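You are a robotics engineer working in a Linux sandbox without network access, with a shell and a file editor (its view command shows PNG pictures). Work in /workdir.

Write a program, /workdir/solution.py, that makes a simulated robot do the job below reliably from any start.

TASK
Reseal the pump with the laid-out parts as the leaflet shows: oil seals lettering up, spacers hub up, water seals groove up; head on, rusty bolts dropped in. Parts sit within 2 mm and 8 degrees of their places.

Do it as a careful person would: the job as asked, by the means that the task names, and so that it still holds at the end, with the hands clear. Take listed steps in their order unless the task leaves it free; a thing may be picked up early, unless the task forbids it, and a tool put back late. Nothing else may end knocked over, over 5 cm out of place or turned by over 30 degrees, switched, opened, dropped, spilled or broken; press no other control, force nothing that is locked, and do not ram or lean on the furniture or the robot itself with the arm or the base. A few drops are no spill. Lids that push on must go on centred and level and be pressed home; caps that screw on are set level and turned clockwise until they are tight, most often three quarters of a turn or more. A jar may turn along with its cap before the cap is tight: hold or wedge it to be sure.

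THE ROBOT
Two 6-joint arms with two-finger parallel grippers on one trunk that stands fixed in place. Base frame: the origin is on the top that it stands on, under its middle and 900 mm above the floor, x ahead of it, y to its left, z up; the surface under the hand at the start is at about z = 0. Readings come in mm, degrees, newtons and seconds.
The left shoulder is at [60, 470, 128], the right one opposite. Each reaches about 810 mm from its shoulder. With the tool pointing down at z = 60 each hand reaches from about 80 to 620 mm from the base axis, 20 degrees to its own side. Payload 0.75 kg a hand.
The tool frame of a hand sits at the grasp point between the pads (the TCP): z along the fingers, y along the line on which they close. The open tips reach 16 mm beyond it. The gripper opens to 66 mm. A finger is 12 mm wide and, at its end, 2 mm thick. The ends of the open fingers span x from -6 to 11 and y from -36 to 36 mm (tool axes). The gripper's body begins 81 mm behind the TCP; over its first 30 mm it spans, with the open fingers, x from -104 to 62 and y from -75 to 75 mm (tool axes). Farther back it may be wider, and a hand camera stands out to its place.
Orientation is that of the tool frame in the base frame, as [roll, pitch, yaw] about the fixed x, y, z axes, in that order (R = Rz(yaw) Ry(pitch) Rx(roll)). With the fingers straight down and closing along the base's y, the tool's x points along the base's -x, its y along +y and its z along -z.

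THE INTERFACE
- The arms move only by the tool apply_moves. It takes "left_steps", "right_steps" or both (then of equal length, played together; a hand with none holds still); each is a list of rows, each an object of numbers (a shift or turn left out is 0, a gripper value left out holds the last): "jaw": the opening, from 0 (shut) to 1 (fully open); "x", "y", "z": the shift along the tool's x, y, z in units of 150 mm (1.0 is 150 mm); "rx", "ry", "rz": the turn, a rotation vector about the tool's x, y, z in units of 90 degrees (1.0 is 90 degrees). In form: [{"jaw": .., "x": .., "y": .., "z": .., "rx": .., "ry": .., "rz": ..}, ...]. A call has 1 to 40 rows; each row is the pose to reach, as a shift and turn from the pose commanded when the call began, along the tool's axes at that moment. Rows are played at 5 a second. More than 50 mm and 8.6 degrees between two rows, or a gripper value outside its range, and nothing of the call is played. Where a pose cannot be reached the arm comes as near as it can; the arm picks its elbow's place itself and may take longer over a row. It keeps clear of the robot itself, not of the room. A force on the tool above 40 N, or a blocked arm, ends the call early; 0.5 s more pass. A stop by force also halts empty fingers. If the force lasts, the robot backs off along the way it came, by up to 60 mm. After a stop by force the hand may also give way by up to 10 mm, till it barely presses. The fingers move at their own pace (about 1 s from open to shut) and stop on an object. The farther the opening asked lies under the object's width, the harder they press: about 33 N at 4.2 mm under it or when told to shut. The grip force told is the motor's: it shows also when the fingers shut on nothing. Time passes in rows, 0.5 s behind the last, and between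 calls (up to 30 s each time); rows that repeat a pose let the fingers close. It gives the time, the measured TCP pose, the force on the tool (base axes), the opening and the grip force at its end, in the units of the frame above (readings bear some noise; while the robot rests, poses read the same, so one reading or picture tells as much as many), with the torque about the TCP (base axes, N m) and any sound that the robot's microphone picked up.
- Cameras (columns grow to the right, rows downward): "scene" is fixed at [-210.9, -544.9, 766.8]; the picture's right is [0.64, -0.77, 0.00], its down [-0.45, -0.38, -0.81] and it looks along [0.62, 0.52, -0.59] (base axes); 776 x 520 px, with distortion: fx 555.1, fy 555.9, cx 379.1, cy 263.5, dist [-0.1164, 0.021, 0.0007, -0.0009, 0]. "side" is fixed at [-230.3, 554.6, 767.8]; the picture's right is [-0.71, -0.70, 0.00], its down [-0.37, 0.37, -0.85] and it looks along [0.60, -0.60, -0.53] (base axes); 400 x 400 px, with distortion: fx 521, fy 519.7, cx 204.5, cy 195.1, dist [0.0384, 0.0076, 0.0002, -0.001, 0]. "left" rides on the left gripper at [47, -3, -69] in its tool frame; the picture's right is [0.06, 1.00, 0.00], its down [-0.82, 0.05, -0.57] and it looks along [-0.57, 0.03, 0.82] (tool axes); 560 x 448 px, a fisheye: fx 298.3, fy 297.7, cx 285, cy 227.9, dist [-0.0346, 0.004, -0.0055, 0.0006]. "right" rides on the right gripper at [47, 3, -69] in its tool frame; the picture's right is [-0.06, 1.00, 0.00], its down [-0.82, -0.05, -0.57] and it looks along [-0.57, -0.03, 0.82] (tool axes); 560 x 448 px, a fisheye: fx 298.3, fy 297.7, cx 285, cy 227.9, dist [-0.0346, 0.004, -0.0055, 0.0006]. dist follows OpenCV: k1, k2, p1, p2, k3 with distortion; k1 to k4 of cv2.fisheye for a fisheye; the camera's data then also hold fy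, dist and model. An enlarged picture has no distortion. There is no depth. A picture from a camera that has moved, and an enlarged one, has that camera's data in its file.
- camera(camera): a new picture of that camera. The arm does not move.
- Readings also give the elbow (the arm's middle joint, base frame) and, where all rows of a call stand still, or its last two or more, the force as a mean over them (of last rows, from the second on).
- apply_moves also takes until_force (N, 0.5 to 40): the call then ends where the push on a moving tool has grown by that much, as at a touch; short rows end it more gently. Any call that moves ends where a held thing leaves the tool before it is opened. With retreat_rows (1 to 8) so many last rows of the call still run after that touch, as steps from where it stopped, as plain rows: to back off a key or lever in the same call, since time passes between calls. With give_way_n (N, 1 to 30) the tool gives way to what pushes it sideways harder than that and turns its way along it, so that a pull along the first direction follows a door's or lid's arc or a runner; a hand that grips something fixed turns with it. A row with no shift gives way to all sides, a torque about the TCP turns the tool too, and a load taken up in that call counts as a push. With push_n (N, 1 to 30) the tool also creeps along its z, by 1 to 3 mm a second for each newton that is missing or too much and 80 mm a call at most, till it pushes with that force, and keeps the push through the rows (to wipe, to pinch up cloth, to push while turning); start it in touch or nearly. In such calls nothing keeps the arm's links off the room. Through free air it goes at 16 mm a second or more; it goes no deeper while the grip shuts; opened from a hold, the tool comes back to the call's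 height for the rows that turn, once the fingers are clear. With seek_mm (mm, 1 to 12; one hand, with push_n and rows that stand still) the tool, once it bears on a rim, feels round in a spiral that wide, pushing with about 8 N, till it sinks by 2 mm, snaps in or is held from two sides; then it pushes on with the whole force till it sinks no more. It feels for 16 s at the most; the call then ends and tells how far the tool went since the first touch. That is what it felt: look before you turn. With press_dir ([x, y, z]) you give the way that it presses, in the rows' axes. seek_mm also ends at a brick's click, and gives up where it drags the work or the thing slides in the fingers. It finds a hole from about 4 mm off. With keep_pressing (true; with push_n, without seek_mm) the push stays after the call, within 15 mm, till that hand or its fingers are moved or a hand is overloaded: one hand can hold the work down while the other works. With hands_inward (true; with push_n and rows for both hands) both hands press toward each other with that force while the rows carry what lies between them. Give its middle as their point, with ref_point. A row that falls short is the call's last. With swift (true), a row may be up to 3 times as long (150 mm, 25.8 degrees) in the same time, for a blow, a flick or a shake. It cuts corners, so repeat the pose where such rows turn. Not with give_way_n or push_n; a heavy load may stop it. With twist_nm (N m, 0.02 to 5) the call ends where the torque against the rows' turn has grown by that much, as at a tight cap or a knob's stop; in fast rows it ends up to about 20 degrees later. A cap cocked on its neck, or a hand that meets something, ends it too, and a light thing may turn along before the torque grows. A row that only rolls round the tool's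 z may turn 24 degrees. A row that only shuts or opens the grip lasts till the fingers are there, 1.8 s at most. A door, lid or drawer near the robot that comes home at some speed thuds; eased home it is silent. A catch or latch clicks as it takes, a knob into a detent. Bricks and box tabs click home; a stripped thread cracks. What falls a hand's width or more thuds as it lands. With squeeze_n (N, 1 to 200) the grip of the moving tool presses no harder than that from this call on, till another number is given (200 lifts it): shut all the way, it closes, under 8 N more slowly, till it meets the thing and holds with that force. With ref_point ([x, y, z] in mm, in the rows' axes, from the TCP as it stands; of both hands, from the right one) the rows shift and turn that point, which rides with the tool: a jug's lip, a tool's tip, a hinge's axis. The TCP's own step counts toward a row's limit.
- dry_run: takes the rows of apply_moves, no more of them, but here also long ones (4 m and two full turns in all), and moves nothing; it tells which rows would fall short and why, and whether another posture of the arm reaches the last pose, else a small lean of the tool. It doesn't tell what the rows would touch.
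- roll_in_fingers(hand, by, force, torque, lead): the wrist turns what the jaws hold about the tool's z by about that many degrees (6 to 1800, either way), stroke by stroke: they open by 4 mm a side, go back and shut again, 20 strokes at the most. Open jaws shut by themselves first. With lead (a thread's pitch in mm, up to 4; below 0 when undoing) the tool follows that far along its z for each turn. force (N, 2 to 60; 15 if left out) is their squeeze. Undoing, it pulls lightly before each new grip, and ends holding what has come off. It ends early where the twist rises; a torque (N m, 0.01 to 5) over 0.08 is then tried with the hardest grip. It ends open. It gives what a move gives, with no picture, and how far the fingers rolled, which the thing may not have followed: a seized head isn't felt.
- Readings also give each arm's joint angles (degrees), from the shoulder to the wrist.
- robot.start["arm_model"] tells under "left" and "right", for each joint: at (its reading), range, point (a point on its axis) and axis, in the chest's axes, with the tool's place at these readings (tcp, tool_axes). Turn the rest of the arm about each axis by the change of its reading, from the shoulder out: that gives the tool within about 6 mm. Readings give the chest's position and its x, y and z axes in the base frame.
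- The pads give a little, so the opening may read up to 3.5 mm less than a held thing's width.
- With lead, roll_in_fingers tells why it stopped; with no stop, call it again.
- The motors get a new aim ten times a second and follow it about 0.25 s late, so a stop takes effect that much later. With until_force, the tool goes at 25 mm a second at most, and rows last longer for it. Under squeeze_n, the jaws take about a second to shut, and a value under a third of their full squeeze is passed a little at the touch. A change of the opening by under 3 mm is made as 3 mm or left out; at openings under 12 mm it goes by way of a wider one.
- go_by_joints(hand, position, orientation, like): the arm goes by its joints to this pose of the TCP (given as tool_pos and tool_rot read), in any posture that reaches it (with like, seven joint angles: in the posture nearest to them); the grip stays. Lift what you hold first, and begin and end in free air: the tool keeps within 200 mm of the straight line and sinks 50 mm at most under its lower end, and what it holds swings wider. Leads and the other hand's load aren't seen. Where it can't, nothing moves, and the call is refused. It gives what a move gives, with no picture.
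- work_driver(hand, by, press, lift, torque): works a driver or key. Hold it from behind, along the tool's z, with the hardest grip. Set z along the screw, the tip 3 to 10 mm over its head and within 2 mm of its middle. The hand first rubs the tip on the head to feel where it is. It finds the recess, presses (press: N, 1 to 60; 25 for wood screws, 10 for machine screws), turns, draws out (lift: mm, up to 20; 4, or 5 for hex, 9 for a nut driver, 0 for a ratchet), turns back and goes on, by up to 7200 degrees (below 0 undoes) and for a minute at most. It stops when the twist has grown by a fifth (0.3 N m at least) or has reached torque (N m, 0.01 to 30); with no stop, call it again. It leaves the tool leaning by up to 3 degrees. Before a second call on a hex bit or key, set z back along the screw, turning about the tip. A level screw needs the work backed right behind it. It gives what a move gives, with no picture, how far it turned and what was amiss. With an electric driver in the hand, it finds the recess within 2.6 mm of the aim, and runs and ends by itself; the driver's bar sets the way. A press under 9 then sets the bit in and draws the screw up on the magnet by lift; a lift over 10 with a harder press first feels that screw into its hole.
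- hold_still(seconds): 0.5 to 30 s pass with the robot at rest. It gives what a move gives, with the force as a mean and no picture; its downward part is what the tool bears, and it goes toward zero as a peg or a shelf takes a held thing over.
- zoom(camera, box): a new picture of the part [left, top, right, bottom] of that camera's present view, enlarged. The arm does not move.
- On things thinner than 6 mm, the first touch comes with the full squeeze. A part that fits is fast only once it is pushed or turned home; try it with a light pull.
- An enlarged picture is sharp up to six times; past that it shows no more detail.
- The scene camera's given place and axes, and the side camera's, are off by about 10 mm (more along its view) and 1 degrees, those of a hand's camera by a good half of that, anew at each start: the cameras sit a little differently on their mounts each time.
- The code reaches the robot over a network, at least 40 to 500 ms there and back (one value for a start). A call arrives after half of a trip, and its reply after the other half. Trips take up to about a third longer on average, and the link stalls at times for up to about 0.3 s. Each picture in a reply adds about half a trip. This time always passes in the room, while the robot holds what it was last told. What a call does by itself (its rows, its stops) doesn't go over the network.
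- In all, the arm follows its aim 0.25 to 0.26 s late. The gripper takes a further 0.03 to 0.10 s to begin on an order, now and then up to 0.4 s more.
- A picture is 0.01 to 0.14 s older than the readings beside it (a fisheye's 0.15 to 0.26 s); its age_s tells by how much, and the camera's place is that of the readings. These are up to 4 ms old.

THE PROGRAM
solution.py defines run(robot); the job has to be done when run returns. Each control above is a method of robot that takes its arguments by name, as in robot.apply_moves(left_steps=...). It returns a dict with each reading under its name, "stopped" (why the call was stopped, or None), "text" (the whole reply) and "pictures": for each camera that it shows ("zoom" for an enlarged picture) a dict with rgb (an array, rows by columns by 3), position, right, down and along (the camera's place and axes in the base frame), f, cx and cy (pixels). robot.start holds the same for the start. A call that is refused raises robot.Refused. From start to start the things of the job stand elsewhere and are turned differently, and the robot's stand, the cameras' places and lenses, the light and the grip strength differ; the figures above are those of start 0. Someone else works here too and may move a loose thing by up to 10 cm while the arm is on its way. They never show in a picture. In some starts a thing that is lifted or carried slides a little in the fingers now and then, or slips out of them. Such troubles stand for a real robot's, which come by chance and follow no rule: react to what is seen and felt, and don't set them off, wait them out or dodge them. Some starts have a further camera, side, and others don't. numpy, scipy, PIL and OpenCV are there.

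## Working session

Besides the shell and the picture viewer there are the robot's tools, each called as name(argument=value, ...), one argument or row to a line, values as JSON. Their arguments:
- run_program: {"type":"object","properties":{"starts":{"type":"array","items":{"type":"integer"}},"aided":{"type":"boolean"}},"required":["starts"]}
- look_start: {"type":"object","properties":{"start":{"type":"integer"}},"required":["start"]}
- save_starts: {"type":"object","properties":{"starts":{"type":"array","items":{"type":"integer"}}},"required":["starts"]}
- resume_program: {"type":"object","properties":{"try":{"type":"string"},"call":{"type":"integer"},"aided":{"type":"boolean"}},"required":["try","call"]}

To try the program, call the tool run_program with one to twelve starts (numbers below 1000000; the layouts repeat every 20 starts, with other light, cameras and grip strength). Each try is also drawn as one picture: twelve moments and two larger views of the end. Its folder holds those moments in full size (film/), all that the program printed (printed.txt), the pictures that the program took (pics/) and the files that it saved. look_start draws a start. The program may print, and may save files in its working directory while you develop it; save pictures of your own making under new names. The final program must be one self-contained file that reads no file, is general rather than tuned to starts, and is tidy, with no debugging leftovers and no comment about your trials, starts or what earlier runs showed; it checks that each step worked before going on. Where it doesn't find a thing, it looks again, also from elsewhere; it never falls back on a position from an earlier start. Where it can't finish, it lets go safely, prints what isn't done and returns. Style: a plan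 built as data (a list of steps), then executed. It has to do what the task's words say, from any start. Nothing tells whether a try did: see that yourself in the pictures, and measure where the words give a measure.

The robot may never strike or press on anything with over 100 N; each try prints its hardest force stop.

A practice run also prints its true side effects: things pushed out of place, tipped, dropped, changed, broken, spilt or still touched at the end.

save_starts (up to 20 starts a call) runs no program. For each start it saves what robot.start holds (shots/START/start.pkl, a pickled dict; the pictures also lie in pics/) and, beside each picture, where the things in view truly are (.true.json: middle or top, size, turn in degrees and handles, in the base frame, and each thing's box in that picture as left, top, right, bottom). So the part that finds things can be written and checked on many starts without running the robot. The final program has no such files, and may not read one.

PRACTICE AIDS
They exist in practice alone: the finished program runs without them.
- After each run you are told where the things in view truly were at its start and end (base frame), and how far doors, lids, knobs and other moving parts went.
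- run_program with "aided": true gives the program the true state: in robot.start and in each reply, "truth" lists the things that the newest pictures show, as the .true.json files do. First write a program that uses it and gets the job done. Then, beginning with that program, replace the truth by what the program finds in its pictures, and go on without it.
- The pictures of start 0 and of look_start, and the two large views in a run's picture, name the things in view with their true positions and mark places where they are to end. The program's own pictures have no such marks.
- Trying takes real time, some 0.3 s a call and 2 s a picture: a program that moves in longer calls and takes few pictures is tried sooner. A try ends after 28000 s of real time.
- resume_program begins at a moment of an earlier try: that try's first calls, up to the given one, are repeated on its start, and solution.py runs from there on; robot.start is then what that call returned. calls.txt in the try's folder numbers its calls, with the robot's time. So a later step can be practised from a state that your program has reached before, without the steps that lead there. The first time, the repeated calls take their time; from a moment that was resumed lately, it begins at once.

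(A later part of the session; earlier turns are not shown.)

```bash
cd /workdir; cat dev/src/b_edges.py dev/src/c_parts.py dev/src/d_map.py
```

```text
# ---------------------------------------------------------------- fitting outlines to pictures

class Outline:
    """Points of a thing's edges, with tangents, outward directions and expected contrast.

    contrast is 1 where the inside is darker, -1 where it is lighter, 0 where either may be.
    """

    def __init__(self, points, tangents, outward, visible=True, contrast=0, group=0):
        count = len(points)
        self.points = np.asarray(points, float)
        self.tangents = np.broadcast_to(tangents, (count, 3))
        self.outward = np.broadcast_to(outward, (count, 3))
        self.visible = np.broadcast_to(visible, count)
        self.contrast = np.broadcast_to(contrast, count)
        self.group = np.broadcast_to(group, count)

    @staticmethod
    def join(parts, pose=None):
        whole = Outline(*(np.concatenate([getattr(p, name) for p in parts]) for name in (
            "points", "tangents", "outward", "visible", "contrast", "group")))
        if pose is not None:
            whole.points = pose(whole.points)
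            whole.tangents, whole.outward = whole.tangents @ pose.rot.T, whole.outward @ pose.rot.T
        return whole

    def in_picture(self, picture):
        """Pixels of the points and the outward normals there."""
        uv = picture.project(self.points)
        along = unit(picture.project(self.points + 0.1 * self.tangents) - uv)
        normal = along[:, ::-1] * [1, -1]
        out = picture.project(self.points + 0.1 * self.outward) - uv
        return uv, normal * np.where(np.sum(normal * out, 1) < 0, -1, 1)[:, None]


def spokes(count):
    angle = np.arange(count) * 2 * math.pi / count
    return np.c_[np.cos(angle), np.sin(angle), np.zeros(count)]


def circle(centre, radius, count, hole=False, **options):
    """A level circle; for a hole, its outside is toward the centre."""
    out = spokes(count)
    return Outline(centre + radius * out, out[:, [1, 0, 2]] * [-1, 1, 0], -out if hole else out, **options)


def segment(a, b, outward, count, **options):
    a, b = np.asarray(a, float), np.asarray(b, float)
    return Outline(a + ((np.arange(count) + 0.5) / count)[:, None] * (b - a), unit(b - a), outward, **options)


def at_level(points, eye, z):
    """Where the lines of sight to these points cross a level."""
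    return eye + (points - eye) * ((z - eye[2]) / (points[..., 2] - eye[2]))[..., None]


def edge_channels(picture):
    """Brightness on a scale that evens out shade, and yellowness."""
    if not hasattr(picture, "channels"):
        rgb = cv2.GaussianBlur(picture.rgb.astype(np.float32), (0, 0), 0.8)
        green, blue = rgb[..., 1], rgb[..., 2]
        picture.channels = np.dstack([rgb.mean(2), (green - blue) / (green + blue + 25)])
    return picture.channels


def edge_profiles(picture, outline, reach, yellow):
    """How well an edge fits at each whole offset along each point's normal."""
    uv, normal = outline.in_picture(picture)
    offsets = np.arange(-reach - 3, reach + 4)
    tangent = normal[:, ::-1] * [1, -1]
    grid = uv[:, None] + offsets[:, None] * normal[:, None]
    values = np.mean([picture.sample(edge_channels(picture), grid + k * tangent[:, None])
                      for k in (-3, -1.5, 0, 1.5, 3)], 0)
    slope = values[:, 3:-1] - values[:, 1:-3] + 0.5 * (values[:, 4:] - values[:, :-4])
    level = ndimage.maximum_filter1d(values[..., 0], 15, axis=1)[:, 2:-2] + 12
    light = slope[..., 0] / level
    contrast = outline.contrast[:, None]
    strength = np.where(contrast == 0, np.abs(light), light * contrast)
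    if yellow:
        strength = np.hypot(np.maximum(strength, 0), yellow * slope[..., 1])
    return uv, normal, strength, outline.visible & picture.shows(uv, 5)


def edge_points(picture, outline, reach, yellow, least):
    """The picture's edges nearest to an outline: pixels, normals and weights."""
    uv, normal, strength, usable = edge_profiles(picture, outline, reach, yellow)
    inner = strength[:, 1:-1]
    peak = (inner >= strength[:, :-2]) & (inner > strength[:, 2:]) & (inner > least)
    offsets = np.arange(-reach, reach + 1)
    merit = peak * np.sqrt(np.abs(inner)) * np.exp(-0.5 * (offsets / (0.7 * reach)) ** 2)
    rows, best = np.arange(len(uv)), merit.argmax(1)
    a, b, c = (strength[rows, best + k] for k in range(3))
    offset = offsets[best] + np.clip(0.5 * (a - c) / np.minimum(a - 2 * b + c, -1e-9), -0.5, 0.5)
    weight = usable * peak[rows, best] * np.minimum(1, np.abs(b) / (3 * least))
    return uv + offset[:, None] * normal, normal, weight, usable


class Fit:
    """The pose near a rough one that lays an outline on the pictures' edges, and the share found there.

    spread tells how far three shifts and three turns, along the given axes, may be off.
    """

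    def __init__(self, pictures, outline, rough, spread, axes=np.eye(3), reaches=(14, 8, 5, 3), yellow=0.0,
                 least=0.05):
        def placed(values):
            return Pose(rough.p + axes @ values[:3], turn(axes @ values[3:]) @ rough.rot)

        def misses(values):
            move = placed(values) @ placed(origin).inv()
            uv = np.concatenate([p.project(move(o.points)) for p, o in zip(pictures, outlines)])
            return np.sum((uv - target) * normal, 1)

        x, spread = np.zeros(6), np.array(spread, float)
        for reach in reaches:
            origin = x
            outlines = [outline(placed(x), p) for p in pictures]
            found = [edge_points(p, o, reach, yellow, least) for p, o in zip(pictures, outlines)]
            target, normal, weight, usable = (np.concatenate(v) for v in zip(*found))
            base = misses(x)
            slopes = np.array([(misses(x + 0.01 * d) - base) * 100 for d in np.eye(6)]).T
            for scale in np.geomspace(reach / 2, max(0.6, reach / 6), 6):
                miss = base + slopes @ (x - origin)
                w = weight / (1 + (miss / scale) ** 2) ** 2 / 4
                information = slopes.T @ (w[:, None] * slopes) + np.diag(spread ** -2)
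                x = x - np.linalg.solve(information, slopes.T @ (w * miss) + x / spread ** 2)
        self.pose = placed(x)
        self.hit, self.usable = weight * (np.abs(base + slopes @ (x - origin)) < 2), usable
        self.group = np.concatenate([o.group for o in outlines])
        self.deviation = np.sqrt(np.diag(np.linalg.inv(information)))
        self.share = self.hit.sum() / max(usable.sum(), 10)

    def share_of(self, group):
        mine = self.group == group
        return self.hit[mine].sum() / max(self.usable[mine].sum(), 3)

    def evidence(self, group):
        """Points of a group that were found, less those that should show and don't."""
        mine = self.group == group
        return 2 * self.hit[mine].sum() - self.usable[mine].sum()


def gradients(picture, step):
    """Shade-free brightness and yellowness gradients of the picture shrunk by a whole factor."""
    cache = picture.__dict__.setdefault("gradients", {})
    if step not in cache:
        small = cv2.GaussianBlur(edge_channels(picture), (0, 0), 0.6 * step)[::step, ::step].copy()
        small[..., 0] = np.log(small[..., 0] + 12)
        cache[step] = [cv2.Sobel(small, cv2.CV_32F, 1 - k, k) / 4 for k in (0, 1)]
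    return cache[step]


def shift_scores(picture, outline, reach, step, yellow=0.0, cap=0.15):
    """How well an outline fits when shifted over a square of pixels; also the shifts."""
    uv, normal = outline.in_picture(picture)
    count = math.ceil(reach / step)
    border = 2 * count + 1
    gx, gy = (np.pad(g, ((border, border), (border, border), (0, 0))) for g in gradients(picture, step))
    total = np.zeros((2 * count + 1, 2 * count + 1), np.float32)
    used = np.flatnonzero(outline.visible & picture.shows(uv, -reach))
    for k in used:
        u, v = np.round(uv[k] / step).astype(int) + border
        window = np.s_[v - count:v + count + 1, u - count:u + count + 1]
        (nx, ny), contrast = normal[k], outline.contrast[k]
        across = nx * gx[window] + ny * gy[window]
        along = np.abs(nx * gy[window] - ny * gx[window])
        value = (across[..., 0] * contrast if contrast else np.abs(across[..., 0])) - along[..., 0]
        if yellow:
            value = value + yellow * (np.abs(across[..., 1]) - along[..., 1])
        total += np.clip(value / cap, -0.5, 1)
    return total / max(len(used), 10), np.arange(-count, count + 1) * step


def best_match(picture, outline, roughs, reach, step, **options):
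    """Of some rough poses, each shifted level by up to reach mm, the one that suits best; also its score."""
    matches = []
    for rough in roughs:
        scale = picture.focal[0] / norm(rough.p - picture.camera.p)
        scores, shifts = shift_scores(picture, outline(rough, picture), reach * scale, step, **options)
        row, column = np.unravel_index(scores.argmax(), scores.shape)
        moved = picture.on_level(picture.project(rough.p) + [shifts[column], shifts[row]], rough.p[2])
        matches.append((Pose(moved, rough.rot), float(scores.max())))
    return max(matches, key=lambda match: match[1])
# ---------------------------------------------------------------- the parts' shapes

PLUNGER_RADIUS = 6.0
PLUNGERS = vec((0, -30, 14.5), (0, 0, 21.5), (0, 30, 18))
HOLES = vec((22, -54, 0), (22, 54, 0), (-22, -54, 0), (-22, 54, 0), (-22, 0, 0))
HOLE_RADIUS = 3.0
BOSS_HEIGHT = 24.0
PLATE_HEIGHT = 5.0
BOLT_LENGTH = 37.0  # from the middle of its head

# Rings as stacked tubes: the outer wall and the bore, each from (radius, z) up to (radius, z).
TUBES = {
    "oil seal": vec([[(10.0, 0.1), (10.0, 4.55)], [(6.0, 0.0), (5.92, 4.35)]]),
    "water seal": vec([[(9.8, 0.0), (10.5, 5.3)], [(6.3, 0.0), (5.96, 4.8)]]),
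    "spacer": vec([[(12.9, 0.1), (12.95, 2.9)], [(6.5, 0.0), (6.65, 2.7)]],
                  [[(9.25, 2.95), (9.2, 8.1)], [(7.85, 2.95), (7.92, 8.1)]]),
}
GROOVE = vec((9.58, 5.3), (7.42, 5.2))


def radial(points):
    return np.hypot(points[..., 0], points[..., 1])


def hidden_by(tubes, points, eye):
    """Which points are hidden from an eye above by upright tubes round the origin."""
    hidden = np.zeros(len(points), bool)
    for foot, top in tubes.transpose(0, 2, 1, 3):
        for (outer, z), (inner, _) in np.linspace(foot, top, 9):
            r = radial(at_level(points, eye, z))
            hidden |= (z > points[:, 2] + 0.6) & (r < outer - 0.05) & (r > inner + 0.05)
    return hidden


def ring_outline(shape, pose, picture, feet=True, plunger=None, count=48):
    """A ring's rims; group 0 is its contour, 1 its bore's contour, 2 the creases, 3 the groove.

    A dark ring's foot is lost in its own shadow where it lies on something. A plunger, given by its
    top, hides what lies behind it.
    """
    eye, tubes = pose.inv()(picture.camera.p), TUBES[shape]
    dark = 0 if shape == "spacer" else 1
    facing = spokes(count) @ eye
    parts = []
    for level, tube in enumerate(tubes):
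        for hole, wall in enumerate(tube):
            flare = (wall[1, 0] - wall[0, 0]) / (wall[1, 1] - wall[0, 1])
            wall_seen = (facing > wall[0, 0] + flare * eye[2]) != hole
            for top, (radius, z) in enumerate(wall):
                rim = circle(z * UP, radius, count, hole)
                contour = (wall_seen != top) & (level == 0)
                rim.visible = (wall_seen | (top == 1)) & ~hidden_by(tubes, rim.points, eye)
                if dark:
                    rim.visible &= contour & (feet or top == 1)
                rim.contrast, rim.group = contour * dark, np.where(contour, hole, 2)
                parts.append(rim)
    if shape == "water seal":
        parts += [circle(z * UP, radius, count, hole, contrast=1, group=3) for hole, (radius, z) in enumerate(GROOVE)]
    whole = Outline.join(parts, pose)
    if plunger is not None:
        for z in plunger[2] - np.arange(0, 22, 1.5):
            behind = radial(at_level(whole.points, picture.camera.p, z) - plunger) < PLUNGER_RADIUS + 0.7
            whole.visible = whole.visible & ~(behind & (z > whole.points[:, 2] - 1.5))
    return whole


def tube_flanks(radius, foot, top, eye, count, **options):
    """The two straight sides of an upright cylinder round the origin."""
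    toward = unit(eye * [1, 1, 0])
    near = min(radius / max(radial(eye), 1e-6), 1.0)
    sides = [near * toward + k * math.sqrt(1 - near ** 2) * np.cross(UP, toward) for k in (1, -1)]
    return [segment(radius * s + foot * UP, radius * s + top * UP, s, count, visible=near < 0.8, **options)
            for s in sides]


def tube_end(radius, z, way, eye, count, **options):
    """The part of a cylinder's end, facing up (way 1) or down, that lies on its contour."""
    rim = circle(z * UP, radius, count, **options)
    rim.visible = (spokes(count) @ eye > radius) != (way * (eye[2] - z) > 0)
    return rim


def bolt_outline(pose, picture):
    """A bolt's contour; group 0 is its shank, 1 its head, 2 its tip."""
    eye = pose.inv()(picture.camera.p)
    shank = (tube_flanks(3.0, -14, -4, eye, 8, contrast=1) + tube_flanks(2.8, 1 - BOLT_LENGTH, -14, eye, 16, contrast=1)
             + [tube_end(2.55, 0.2 - BOLT_LENGTH, -1, eye, 24, contrast=1, group=2)])
    head = tube_flanks(5.0, -2.8, 2.5, eye, 6, contrast=1, group=1)
    ends = [tube_end(4.7, 2.95, 1, eye, 32, contrast=1, group=1), tube_end(4.95, -3, -1, eye, 32, contrast=1, group=1)]
    for part in shank:
        part.visible = part.visible & (radial(at_level(part.points, eye, -3)) > (5.5 if eye[2] > -3 else 0))
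    ends[1].visible &= np.abs(ends[1].points @ np.cross(UP, unit(eye * [1, 1, 0]))) > 3.4
    return Outline.join(shank + head + ends, pose)


def plunger_outline(pose, picture, length=10.0):
    """The face, the chamfer's foot and the flanks of a plunger."""
    eye = pose.inv()(picture.camera.p)
    parts = [circle(0 * UP, 5.2, 36), circle(-0.8 * UP, PLUNGER_RADIUS, 36, group=1)]
    if length > 2:
        parts += tube_flanks(PLUNGER_RADIUS, -length, -1, eye, 10, group=2)
    return Outline.join(parts, pose)


def pump_outline(pose, picture):
    """The pump's bolt holes (groups 0 to 4) and the faces of its plungers."""
    return Outline.join([circle(hole, HOLE_RADIUS, 24, contrast=1, group=k) for k, hole in enumerate(HOLES)]
                        + [circle(top, 5.2, 24, group=5) for top in PLUNGERS], pose)


def behind_head(points, eye):
    """Which points of the head its towers and its pipe hide from an eye above."""
    hidden = np.zeros(len(points), bool)
    for z, radius in zip(range(6, 60, 3), [16] * 5 + [13] * 9 + [11] * 4):
        crossed = at_level(points, eye, z)
        solid = np.min([radial(crossed - (0, y, 0)) for y in (-30, 0, 30)], 0) < radius
        solid |= (np.abs(crossed[:, 1]) < 67) & (np.hypot(crossed[:, 0], z - 38) < 11)
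        if z <= BOSS_HEIGHT:
            solid |= np.min([radial(crossed - hole) for hole in HOLES], 0) < 6.3
        hidden |= solid & (z > points[:, 2] + 0.5)
    return hidden


def head_outline(pose, picture):
    """The holes of the head's bosses (groups 0 to 4), the bosses' rims (5) and its plate's contour (6)."""
    eye = pose.inv()(picture.camera.p)
    parts = [circle(hole + BOSS_HEIGHT * UP, 3.3, 24, contrast=1, group=k) for k, hole in enumerate(HOLES)]
    parts += [circle(hole + BOSS_HEIGHT * UP, 5.8, 24, group=5) for hole in HOLES]
    for out, reach, half in ((EX, 29, 60), (-EX, 29, 60), (EY, 66, 23), (-EY, 66, 23)):
        middle = reach * out + (0 if eye @ out > reach else PLATE_HEIGHT) * UP
        along = half * np.cross(UP, out)
        parts.append(segment(middle - along, middle + along, out, int(half / 1.5), group=6))
    whole = Outline.join(parts)
    whole.visible = ~behind_head(whole.points, eye)
    return Outline.join([whole], pose)
# ---------------------------------------------------------------- the map of the bench

def peaks(score, least, apart):
    """Indices of the local maxima of a score, the best first."""
    tops = np.argwhere((score == ndimage.maximum_filter(score, 5)) & (score > least))
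    kept = []
    for top in tops[np.argsort(-score[tuple(tops.T)])][:400]:
        if all(norm(top - other) > apart for other in kept):
            kept.append(top)
    return kept


def shifted_image(image, offset):
    """The image's values at each pixel plus an offset (row, column)."""
    move = np.float32([[1, 0, -offset[1]], [0, 1, -offset[0]]])
    return cv2.warpAffine(image, move, image.shape[::-1], borderMode=cv2.BORDER_REPLICATE)


def round_about(image, radius, rank):
    """Of 16 values on a circle round each pixel, the one of this rank."""
    values = np.array([shifted_image(image, radius * spoke) for spoke in spokes(16)])
    return np.partition(values, rank, axis=0)[rank]


def box_kernel(half_length, half_width, yaw, reach):
    x, y = np.mgrid[-reach:reach + 1, -reach:reach + 1]
    along, across = (np.dstack([x, y]) @ rot_z(yaw)[:2, :2]).transpose(2, 0, 1)
    return np.float32(np.clip(half_length + 0.5 - np.abs(along), 0, 1) * np.clip(half_width + 0.5 - np.abs(across), 0, 1))


class Map:
    """The bench top from above, a pixel a millimetre, as the median of hand-camera pictures."""

    LOW, HIGH = vec(70, -400), vec(680, 480)

    def __init__(self, pictures, z=3.0, low=LOW, high=HIGH):
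        self.low = np.floor(low)
        x, y = np.mgrid[self.low[0]:high[0], self.low[1]:high[1]]
        grid = np.dstack([x, y, np.full_like(x, z)])
        layers = np.full((len(pictures),) + x.shape + (3,), np.inf, np.float16)
        self.views = np.zeros(x.shape, int)
        for layer, picture in zip(layers, pictures):
            uv, sight = picture.project(grid), grid - picture.camera.p
            seen = (picture.shows(uv) & (unit(sight)[..., 2] < -0.6)
                    & (picture.sample(picture.arm.open_view, uv) > 0))
            if seen.sum() > 500:
                values = np.log(picture.sample(picture.rgb, uv)[seen] + 8.0)
                layer[seen] = values - np.median(values, 0)
                self.views += seen
        layers.sort(0)
        middle = [np.take_along_axis(layers, k[None, ..., None], 0)[0].astype(np.float32)
                  for k in (np.maximum(self.views - 1, 0) // 2, self.views // 2)]
        self.colour = np.nan_to_num(np.mean(middle, 0), posinf=0)
        self.dark = -self.colour.mean(2)
        self.yellow = cv2.GaussianBlur(self.colour[..., 1] - self.colour[..., 2], (0, 0), 1)

    def place(self, index):
        return np.r_[self.low + index, 0]

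    def rings(self, image, wall, outside, least):
        score = round_about(image, wall, 3) - round_about(image, outside, 9)
        return [(self.place(i), score[tuple(i)]) for i in peaks(score, least, 14)]

    def seals(self):
        """Places and scores of what may be seals, the likeliest first."""
        return self.rings(cv2.GaussianBlur(self.dark, (0, 0), 0.8), 8.2, 13.5, 0.3)

    def spacers(self):
        return self.rings(self.yellow, 10.0, 17.0, 0.08)

    def bolts(self):
        """Middles, scores and headings (either way) of short, dark, rusty bars."""
        dark = cv2.GaussianBlur(self.dark, (0, 0), 1.0)
        rust = cv2.GaussianBlur(self.colour[..., 0] - self.colour[..., 2], (0, 0), 1.0)
        best, way = np.zeros_like(dark), np.zeros_like(dark)
        for yaw in range(0, 180, 6):
            along, across = rot_z(yaw).T[:2]
            ridge = dark - np.maximum(shifted_image(dark, 8 * across), shifted_image(dark, -8 * across))
            line = np.sort([shifted_image(ridge, s * along) for s in np.linspace(-16, 16, 9)], 0)[:6].mean(0)
            beyond = np.maximum(*(np.minimum(shifted_image(ridge, 25 * s), shifted_image(ridge, 31 * s))
                                  for s in (along, -along)))
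            red = np.mean([shifted_image(rust, s * along) for s in np.linspace(-16, 16, 9)], 0)
            score = (line - 0.7 * np.maximum(beyond, 0)) * np.clip(red / 0.12, 0, 1)
            way[score > best] = yaw
            best = np.maximum(best, score)
        return [(self.place(i), best[tuple(i)], way[tuple(i)]) for i in peaks(best, 0.25, 18)]

    def rectangle(self, image, length, width, yaws):
        """Middle, heading and score of the rectangle that stands out most from what is round it."""
        small, best = cv2.resize(image, None, fx=0.5, fy=0.5, interpolation=cv2.INTER_AREA), (None, 0, 0)
        reach = int(math.hypot(length, width) / 4) + 8
        for yaw in yaws:
            inner, outer = (box_kernel(length / 4 + k, width / 4 + k, yaw, reach) for k in (0, 5))
            score = cv2.filter2D(small, -1, inner / inner.sum() - (outer - inner) / (outer - inner).sum(),
                                 borderType=cv2.BORDER_CONSTANT)
            top = np.unravel_index(score.argmax(), score.shape)
            if score[top] > best[2]:
                best = (self.place(2 * np.array(top) + 0.5), yaw, float(score[top]))
        return best

    def head(self):
        return self.rectangle(np.clip(self.yellow, 0, 0.3) / 0.3, 58, 132, range(-90, 90, 3))

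    def pump(self):
        return self.rectangle(np.clip(self.dark - 0.25, 0, 0.4) / 0.4, 130, 190, range(-30, 31, 3))

    def taken(self):
        """Where something other than the bare top shows; stains have no sharp edges."""
        smooth, window = cv2.GaussianBlur(self.colour, (0, 0), 1.0), np.ones((5, 5))
        edges = (cv2.dilate(smooth, window) - cv2.erode(smooth, window)).max(2) > 0.3
        edges &= ndimage.minimum_filter(self.views, 9) > 0
        odd = (np.ptp(smooth, axis=2) > 0.25) | (self.dark > 0.8) | (self.dark < -0.38)
        solid = ndimage.binary_propagation(edges, mask=edges | odd) | (self.views == 0)
        solid = ndimage.binary_fill_holes(ndimage.binary_closing(solid, iterations=2, border_value=1))
        return ndimage.binary_opening(ndimage.binary_erosion(solid, border_value=1), border_value=1)
```

```bash
cd /workdir; cat dev/src/e_see.py dev/src/f_bench.py dev/src/g_stock.py
```

```text
# ---------------------------------------------------------------- seeing the parts from close by

LEVEL = np.eye(3)
FIXED = 0.01


def shape_of(kind):
    return "spacer" if kind.endswith("spacer") else kind


def lying_bolt(middle, way):
    """The pose of a bolt on the bench whose head lies toward a heading from its middle."""
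    rot = rot_z(way) @ rot_y(87)
    return Pose(middle + 17 * rot[:, 2], rot)


def resting(kind, spot, way):
    """The pose of a ring or bolt that lies at a spot of the bench top."""
    return lying_bolt(spot + 4.1 * UP, way) if kind == "bolt" else Pose(spot, rot_z(way))


def middle_of(kind, pose):
    return pose({"bolt": -17, "head": 24}.get(kind, 3) * UP)


def see_ring(picture, shape, rough, reach):
    """A ring that lies on the bench."""
    yellow = float(shape == "spacer")
    start, _ = best_match(picture, partial(ring_outline, shape), [rough], reach, 3, yellow=yellow)
    fits = [Fit([picture], partial(ring_outline, shape, feet=False), start, (2, 2, 2, tilt, tilt, FIXED),
                reaches=reaches, yellow=yellow) for tilt, reaches in ((1, (14, 8, 5, 3)), (8, (18, 14, 10, 8, 5, 3)))]
    return fits[int(fits[1].share > fits[0].share + 0.06)]


def face_shades(picture, pose, radii, z):
    """Logarithms of the brightness on circles round a ring's axis: radius by angle."""
    points = pose(np.multiply.outer(radii, spokes(216)) + z * UP)
    return np.log(picture.sample(cv2.GaussianBlur(picture.gray(), (0, 0), 1.1), picture.project(points)) + 3)


def groove_depth(picture, pose):
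    """How much darker the middle of a seal's face is than its inner lip."""
    lip, middle = (face_shades(picture, pose, radii, 4.9).mean(0) for radii in ((6.6, 6.9), (8.2, 8.5, 8.8)))
    return float(np.median(lip - middle))


def lettering(picture, pose):
    """How strongly the eight lettered panels of an oil seal show on a ring's face."""
    shade = face_shades(picture, pose, np.linspace(7.7, 8.9, 5), 4.5).mean(0)
    ripple = np.clip(shade - ndimage.median_filter(shade, 31, mode="wrap"), -0.5, 0.5)
    return float(abs(np.fft.rfft(ripple)[8])) * 2 / len(ripple)


def see_seal(picture, rough, reach):
    """The fit and the kind of a dark ring on the bench; a plain washer has no kind."""
    water = see_ring(picture, "water seal", rough, reach)
    if water.share_of(3) > 0.7 and groove_depth(picture, water.pose) > 0.3:
        return water, "water seal"
    oil = see_ring(picture, "oil seal", rough, reach)
    return oil, "oil seal" if lettering(picture, oil.pose) > 0.1 else None


def brassiness(pictures, place):
    """How yellow a spacer is beside the bench top, over the views that are free of glare."""
    radii, values = np.arange(7, 23, 0.7), []
    for picture in pictures:
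        uv = picture.project(place + 3 * UP + np.multiply.outer(radii, spokes(48)))
        if (25 < angle_between(picture.camera.p - place, UP) < 70 and picture.shows(uv).all()
                and picture.sample(picture.arm.open_view, uv).all()):
            rgb = picture.sample(picture.rgb.astype(np.float32), uv)
            yellow = np.log((rgb[..., 1] + 4) / (rgb[..., 2] + 4))
            yellow = (yellow - np.median(yellow[radii > 17]))[radii < 13.5]
            brass = (yellow > 0.2) & (rgb[radii < 13.5].max(2) < 250)
            if brass.mean() > 0.4:
                values.append(np.median(yellow[brass]))
    return float(np.mean(values)) if values else math.nan


def see_bolt(picture, rough, reach):
    way, middle = heading(rough.rot[:, 2]), middle_of("bolt", rough)
    roughs = [lying_bolt(middle, way + back + d) for back in (0, 180) for d in range(-9, 10, 3)]
    start, _ = best_match(picture, bolt_outline, roughs, reach, 4)
    return Fit([picture], bolt_outline, start, (2, 2, 1.2, 1.5, 1.5, 5))


def see_head(picture, rough, reach, turns=range(-6, 7, 2)):
    """The standing head, and how clearly its fifth boss tells which way round it is."""
    start, _ = best_match(picture, head_outline, [Pose(rough.p, rot_z(d) @ rough.rot) for d in turns], reach, 2, yellow=1)
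    fits = [Fit([picture], head_outline, Pose(start.p, rot_z(back) @ start.rot), (3, 3, 2, 0.3, 0.3, 3),
                reaches=(8, 6, 4, 3), yellow=1, least=0.04) for back in (0, 180)]
    return max(fits, key=lambda fit: fit.evidence(4)), abs(fits[0].evidence(4) - fits[1].evidence(4))


def see_held_head(picture, hold):
    """The head between the fingers: it can swivel about the line on which they close."""
    rough = picture.tool @ hold
    return Fit([picture], head_outline, rough, (1, 1.5, 1, 2, 1, 1.5), rough.rot, (14, 10, 8, 6, 4, 3), 1, 0.04)


def see_pump(pictures, rough, reach):
    roughs = [Pose(rough.p, rot_z(d) @ rough.rot) for d in range(-4, 5, 2)]
    start, _ = best_match(pictures[-1], pump_outline, roughs, reach, 2)
    return Fit(pictures, pump_outline, start, (3, 3, 3, 0.2, 0.2, 2), reaches=(10, 8, 6, 4, 3), least=0.03)


def see_held_ring(picture, shape, hold):
    """A ring between the fingers: it can slide along them and swivel about the line on which they close."""
    return Fit([picture], partial(ring_outline, shape), picture.tool @ hold, (1.5, 0.6, 1.2, 1.5, 6, FIXED),
               picture.tool.rot, (24, 18, 14, 10, 8, 5, 3), float(shape == "spacer"))


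def see_held_bolt(picture, hold):
    """A bolt whose head is between the fingers: it can swivel about the line on which they close."""
    def outline(pose, picture):
        whole = bolt_outline(pose, picture)
        whole.contrast = whole.contrast * (whole.group != 1)
        return whole

    tool = picture.tool
    roughs = [tool @ Pose(hold.p, rot_y(d) @ hold.rot) for d in range(-12, 13, 2)]
    start, _ = best_match(picture, outline, roughs, 1.0, 3)
    return Fit([picture], outline, start, (1.0, 0.6, 1.0, 2, 4, 2), tool.rot, (14, 10, 8, 5, 3))


def see_boss(picture, rough):
    """The top of one of the head's bosses, with its hole."""
    def outline(pose, picture):
        return Outline.join([circle(0 * UP, 3.3, 36, contrast=1), circle(0 * UP, 5.8, 36, group=1)], pose)

    start, _ = best_match(picture, outline, [rough], 2.5, 2, yellow=1)
    return Fit([picture], outline, start, (1, 1, 0.3, FIXED, FIXED, FIXED), reaches=(8, 6, 4, 3), yellow=1, least=0.04)


def see_standing_bolt(picture, boss):
    """A bolt in a boss, at any height."""
    def outline(pose, picture):
        whole = bolt_outline(pose, picture)
        whole.visible = whole.visible & (whole.points[:, 2] > boss[2] - 1)
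        return whole

    start, _ = best_match(picture, outline, [Pose(boss + z * UP, LEVEL) for z in np.arange(2, 34, 0.7)], 0.8, 2)
    return Fit([picture], outline, start, (0.6, 0.6, 2, 1, 1, FIXED), reaches=(8, 6, 4, 3))


def see_plunger(picture, pump, index, floor):
    """The top of a plunger, which can slide up and down; rings hide it up to a level above the pump's top."""
    def outline(pose, picture):
        return plunger_outline(pose, picture, min(10.0, pose.p[2] - pump.p[2] - floor))

    roughs = [Pose(pump(np.r_[PLUNGERS[index, :2], z]), LEVEL) for z in np.arange(13.5, 22.6, 0.75)]
    start, _ = best_match(picture, outline, roughs, 1.0, 2)
    return Fit([picture], outline, start, (0.7, 0.7, 1.5, FIXED, FIXED, FIXED), reaches=(8, 6, 4, 3), least=0.03)


def see_threaded_ring(picture, shape, top, seat):
    """A ring on a plunger: level at any height down to its seat, or hanging askew from the plunger's top."""
    outline, yellow = partial(ring_outline, shape, plunger=top), float(shape == "spacer")
    level = [Pose(np.r_[top[:2], z], LEVEL) for z in np.arange(seat - 1, top[2] + 1, 0.7)]
    askew = [Pose(top + 0.7 * low - (1 + 0.07 * tilt) * UP, turn(np.cross(UP, low) * tilt))
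             for tilt in (7, 14, 21, 28, 35) for low in spokes(16)]
    starts = [best_match(picture, outline, roughs, reach, 2, yellow=yellow)[0] for roughs, reach in ((level, 0.6), (askew, 2.5))]
    fits = [Fit([picture], outline, start, (0.8, 0.8, 3, 6, 6, FIXED), reaches=(12, 10, 8, 6, 4, 3), yellow=yellow)
            for start in starts]
    return fits[int(fits[1].share > fits[0].share + 0.03)]
# ---------------------------------------------------------------- what stands on the bench

TRUNK_ROOM = 50.0  # round the robot's own trunk
PUMP_HEIGHT = 81.0
PUMP_BOXES = [(-66, 66, -97, 97, 14), (-45, 45, -68, 68, 82), (-8, 8, -38, 38, 103), (-50, 50, 68, 135, 100)]
HEAD_BOXES = [(-30, 30, -67, 67, 25), (-10, 10, -67, 67, 48), (-11, 11, -42, 42, 58)]


class Part:
    """A loose part: where it lies, or how a hand holds it."""

    def __init__(self, kind, pose):
        self.kind, self.pose, self.hold, self.fitted = kind, pose, None, False

    @property
    def middle(self):
        return middle_of(self.kind, self.pose)


def disc(radius):
    return cv2.getStructuringElement(cv2.MORPH_ELLIPSE, (2 * radius + 1, 2 * radius + 1))


def finger_points(jaw):
    """Points on the fingers, in the tool's frame."""
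    return np.array([TIP + (x * (6 + 0.15 * back), side * (jaw / 2 + out * min(2 + 0.5 * back, 38)), -back)
                     for back in (0, 4, 9, 16, 25, 36, 50, 65, 80) for x in (-1, -0.5, 0, 0.5, 1)
                     for side in (-1, 1) for out in (0, 1)])


BODY = np.array([(x, y, z) for x in np.linspace(-62, 62, 7) for y in np.linspace(-75, 75, 8) for z in (-81, -125)]
                + [(x, y, z) for x in (-104, -83) for y in (-30, -10, 10, 30) for z in (-81, -125)]
                + [(x, y, z) for x in (30, 50, 70) for y in (-22, 0, 22) for z in (-64, -90)]
                + [(45 * x, 45 * y, z) for x, y, _ in spokes(8) for z in (-160, -200)], float)


class Bench:
    """A map of heights: the pump, the parts and all else that the survey showed."""

    def __init__(self, chart, pump, parts):
        self.low, self.pump, self.parts = chart.low, pump, parts
        self.clutter = np.zeros(chart.dark.shape, np.float32)
        known = cv2.dilate(np.uint8(self.heights() > 0), disc(3))
        brass = cv2.dilate(known, disc(25)) & cv2.dilate(np.uint8(chart.yellow > 0.08), disc(3))
        taken = cv2.morphologyEx(np.uint8(chart.taken()) & ~(known | brass), cv2.MORPH_OPEN, disc(1))
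        broad = taken & cv2.dilate(cv2.morphologyEx(taken, cv2.MORPH_OPEN, disc(16)), disc(8))
        rim = np.ones_like(taken)
        rim[1:-35, 1:-1] = chart.views[1:-35, 1:-1] == 0
        self.clutter += np.maximum(7 * taken, 32 * broad)
        self.clutter[(rim & taken) > 0] = 100

    def draw_boxes(self, heights, pose, boxes, foot):
        for x0, x1, y0, y1, top in sorted(boxes, key=lambda box: box[4]):
            corners = pose([(x0, y0, 0), (x1, y0, 0), (x1, y1, 0), (x0, y1, 0)])[:, :2] - self.low
            cv2.fillConvexPoly(heights, np.int32(np.round(corners[:, ::-1])), float(foot + top))

    def heights(self, but=None):
        heights = self.clutter.copy()
        self.draw_boxes(heights, self.pump, PUMP_BOXES, 0)
        for part in self.parts:
            if part is but or part.hold is not None:
                continue
            if part.kind == "head":
                self.draw_boxes(heights, part.pose, HEAD_BOXES, part.pose.p[2])
                continue
            ends = part.pose(np.outer((0, -34) if part.kind == "bolt" else (0, 0), UP))
            width, top = {"bolt": (9, 5), "spacer": (26, 8)}.get(shape_of(part.kind), (21, 5))
            layer = np.zeros_like(heights)
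            cv2.line(layer, *np.int32(np.round(ends[:, 1::-1] - self.low[::-1])).tolist(), float(ends[0, 2] + top), width)
            heights = np.maximum(heights, layer)
        return heights

    def under(self, image, points):
        """A map's values under these points."""
        index = np.clip(np.round(points[..., :2] - self.low).astype(int), 0, np.array(image.shape) - 1)
        return image[index[..., 0], index[..., 1]]

    def room(self, but=None):
        """How far each spot lies from the nearest thing and from the map's edge."""
        return ndimage.distance_transform_edt(np.pad(self.heights(but)[1:-1, 1:-1] == 0, 1))


class Clearance:
    """Judges poses of a hand against the heights on the bench."""

    def __init__(self, bench, jaw, but=None):
        self.under, self.heights = bench.under, bench.heights(but)
        self.near = cv2.dilate(self.heights, disc(3))
        self.wide = cv2.dilate(self.heights, disc(10))
        self.fingers = finger_points(jaw)

    def clear(self, points, gap):
        return bool((points[:, 2] > self.under(self.wide, points) + gap).all() and radial(points).min() > TRUNK_ROOM)

    def cost(self, pose):
        """Grows as the fingers come near small things; infinite if the hand would strike something."""
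        fingers, body = pose(self.fingers), pose(BODY)
        near = self.under(self.near, fingers)
        if not self.clear(body, 5) or ((near > 12) & (near > fingers[:, 2])).any():
            return math.inf
        height = np.maximum(fingers[:, 2], 0.1)
        return 3.0 * (self.under(self.heights, fingers) > height).sum() + 0.7 * (near > height).sum()

    def passes(self, poses, load):
        """Whether the hand, and these points of its load, can swing through these poses."""
        return self.clear(np.concatenate([pose(np.r_[self.fingers, BODY, load]) for pose in poses]), 12)

    def shows(self, camera, point):
        """Whether nothing stands between a camera and the neighbourhood of a point."""
        sight = point + np.linspace(0.1, 0.9, 25)[:, None] * (camera - point)
        return bool((self.under(self.wide, sight) < np.maximum(sight[:, 2], 15)).all())
# ---------------------------------------------------------------- taking stock

NO_LOAD = np.zeros((0, 3))
SPACERS = ("scuffed spacer", "clean spacer", "clean spacer")


class Lost(Failed):
    """A part is not where it was thought to be."""


def cheapest(options):
    """Of tuples that begin with a cost, the one with the least finite cost, or None."""
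    best = min(options, key=lambda option: option[0], default=(math.inf,))
    return best if best[0] < math.inf else None


class Workcell:
    """The two arms and what they know of the bench."""

    def __init__(self, robot):
        self.left, self.right = self.arms = [Arm(robot, hand) for hand in HANDS]
        self.parts, self.bench, self.pump, self.active = [], None, None, None
        self.level, self.surveys = 0.0, 0

    # -- moving about

    def use(self, arm):
        """Get the other arm out of the way."""
        if self.active not in (None, arm):
            park(self.active)
        self.active = arm

    def go(self, arm, goal, jaw=None, load=NO_LOAD, pace=35.0):
        """Travel to a true pose, as low as the things on the way allow."""
        self.use(arm)
        clearance = Clearance(self.bench, max(arm.jaw, jaw or 0))
        for _ in range(3):
            for height in range(30, 250, 20):
                legs = arm.route(goal, height, pace)
                swing_over = arm.steps(legs[0][0], legs[1][0], 12, False)
                if clearance.passes([arm.true_pose(q) for q in swing_over], load):
                    break
            stopped = arm.follow(legs, jaw)
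            if not stopped:
                return
            if "left the tool" in stopped:
                raise Lost("it slipped out of the fingers")
        raise Failed("the %s arm was stopped on its way" % arm.hand)

    def view(self, point, distance, arms=None, yaws=range(-180, 180, 15), slant=18.0):
        """Bring a hand camera to look at a point from about this slant; gives the arm."""
        clearance, options = Clearance(self.bench, OPEN), []
        for arm in arms or self.arms:
            for yaw in yaws:
                for lean in range(-40, 21, 10):
                    for aim in (TIP, TIP + 22 * EX):
                        sight = unit(aim - arm.mount.p)
                        pose = pose_at(point, arm.mount.p + distance * sight, attitude(yaw, lean))
                        cost = arm.strain(arm.joints(pose)) + 0.6 * abs(angle_between(pose.rot @ sight, -UP) - slant)
                        if (cost < math.inf and clearance.passes([pose], NO_LOAD)
                                and clearance.shows(pose(arm.mount.p), point)):
                            far = np.abs(arm.joints(pose) - arm.q).max()
                            options.append((cost + 0.03 * far + 8 * (arm is not self.active), arm, pose))
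        best = cheapest(options)
        if best is None:
            if distance > 260:
                raise Failed("no hand can get a view of %s" % np.round(point))
            return self.view(point, distance + 30, arms, yaws, slant)
        self.go(best[1], best[2], OPEN)
        return best[1]

    # -- the survey

    def survey(self):
        """Pictures of the whole bench; the first ones calibrate the arms, later ones come from elsewhere."""
        pictures = []
        if self.bench is None:
            for arm in self.arms:
                arm.take_command()
            self.active = self.left
        for arm in reversed(self.arms):
            self.use(arm)
            for pose in survey_poses(arm, self.surveys):
                if self.bench is None:
                    arm.travel(pose, 150)
                else:
                    while not Clearance(self.bench, OPEN).passes([pose], NO_LOAD):
                        pose = pose.shifted(20 * UP)
                    if arm.margin(arm.joints(pose)) < 3:
                        continue
                    self.go(arm, pose, OPEN)
                pictures.append(arm.look())
        self.surveys += 1
        if self.bench is None:
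            calibrate(self.arms, pictures)
        return pictures

    def take_stock(self):
        """Survey the bench and make out the parts that are new or have moved."""
        pictures = self.survey()
        chart = Map(pictures, self.level + 3)
        measured = self.pump is not None
        if not measured:
            middle, yaw, score = chart.pump()
            if score < 0.4:
                raise Lost("the pump was not found")
        pump = self.pump if measured else Pose(middle + PUMP_HEIGHT * UP, rot_z(yaw))
        before = [part for part in self.parts if not part.fitted]
        self.parts = [part for part in self.parts if part.fitted]
        for seen in self.candidates(chart, pump):
            same = [part for part in before if part.kind.endswith(seen.kind) and radial(part.middle - seen.middle) < 7]
            self.parts.append(same[0] if same else seen)
        self.name_spacers(pictures)
        self.bench = Bench(chart, pump, self.parts)
        if not measured:
            self.measure_pump()
        self.name_seals()
        self.bench = Bench(chart, self.pump, self.parts)
        note("stock", [(p.kind, p.middle) for p in self.parts])

    def candidates(self, chart, pump):
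        """What the map shows of loose parts, clear of the pump and the head."""
        def loose(spot):
            x, y, _ = pump.inv()(spot)
            return (abs(x) > 66 or not -97 < y < 140) and not any((np.abs(head.pose.inv()(spot))[:2] < (32, 68)).all()
                                                                  for head in heads)

        heads, table = [], self.level * UP
        middle, yaw, score = chart.head()
        if score > 0.45 and not self.count("head", fitted=True):
            heads.append(Part("head", Pose(middle + table, rot_z(yaw))))
        parts = list(heads)
        for kind, found, count in (("seal", chart.seals(), 9), ("spacer", chart.spacers(), 3), ("bolt", chart.bolts(), 5)):
            found = [spot for spot in found if loose(spot[0])]
            for spot in [spot for spot in found if spot[1] > 0.45 * found[0][1]][:count - self.count(kind, fitted=True)]:
                parts.append(Part(kind, resting(kind, spot[0] + table, spot[2] if kind == "bolt" else 0)))
        return parts

    def count(self, kind, fitted=None):
        return sum(part.kind.endswith(kind) and fitted in (None, part.fitted) for part in self.parts)

    def name_spacers(self, pictures):
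        """Of the spacers without a name, the dullest is the scuffed one if that is missing."""
        names = list(SPACERS)
        for part in self.parts:
            if part.kind in names:
                names.remove(part.kind)
        nameless = [(brassiness(pictures, part.pose.p), part) for part in self.parts if part.kind == "spacer"]
        note("spacers", [(b, p.pose.p) for b, p in nameless])
        if len(set(names)) == 1 or (len(nameless) == len(names) and not any(math.isnan(b) for b, _ in nameless)):
            for name, (_, part) in zip(names, sorted(nameless, key=lambda pair: pair[0])):
                part.kind = name

    def name_seals(self):
        """Look at the dark rings from close by, the likeliest first, till six seals are known."""
        while self.count("oil seal") < 3 or self.count("water seal") < 3:
            nameless = [part for part in self.parts if part.kind == "seal"]
            if not nameless:
                break
            part = max(nameless[:max(1, 6 - self.count(" seal"))], key=lambda part: part.pose.p[1])
            fit, kind = see_seal(self.view(part.middle, 125).zoom(part.middle, 22), part.pose, 6)
            note("inspect", kind, part.pose.p, fit.pose.p, angle_between(fit.pose.rot[:, 2], UP), fit.share)
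            part.kind, part.pose = kind or "seal", fit.pose
            if kind is None:
                self.parts.remove(part)
        self.parts[:] = [part for part in self.parts if part.kind != "seal"]
        levels = [part.pose.p[2] for part in self.parts if part.kind.endswith("seal") and not part.fitted]
        if len(levels) > 3:
            self.level = float(np.median(levels))

    def measure_pump(self):
        pictures, pump = [], self.bench.pump
        for yaw, slant, reach in ((-90, 17, 24), (-45, 27, 5)):
            self.view(pump.p, 175, [self.left], [heading(pump.rot[:, 0]) + yaw], slant)
            pictures.append(self.left.zoom(pump(np.r_[HOLES, PLUNGERS]), reach + 5))
            fit = see_pump(pictures, pump, reach)
            pump = fit.pose
            note("pump", pump.p, heading(pump.rot[:, 0]), fit.share, [fit.share_of(k) for k in range(6)])
        if fit.share < 0.45:
            raise Lost("the pump's holes and plungers were not made out")
        self.pump = self.bench.pump = pump
        self.plungers = pump(PLUNGERS)
```

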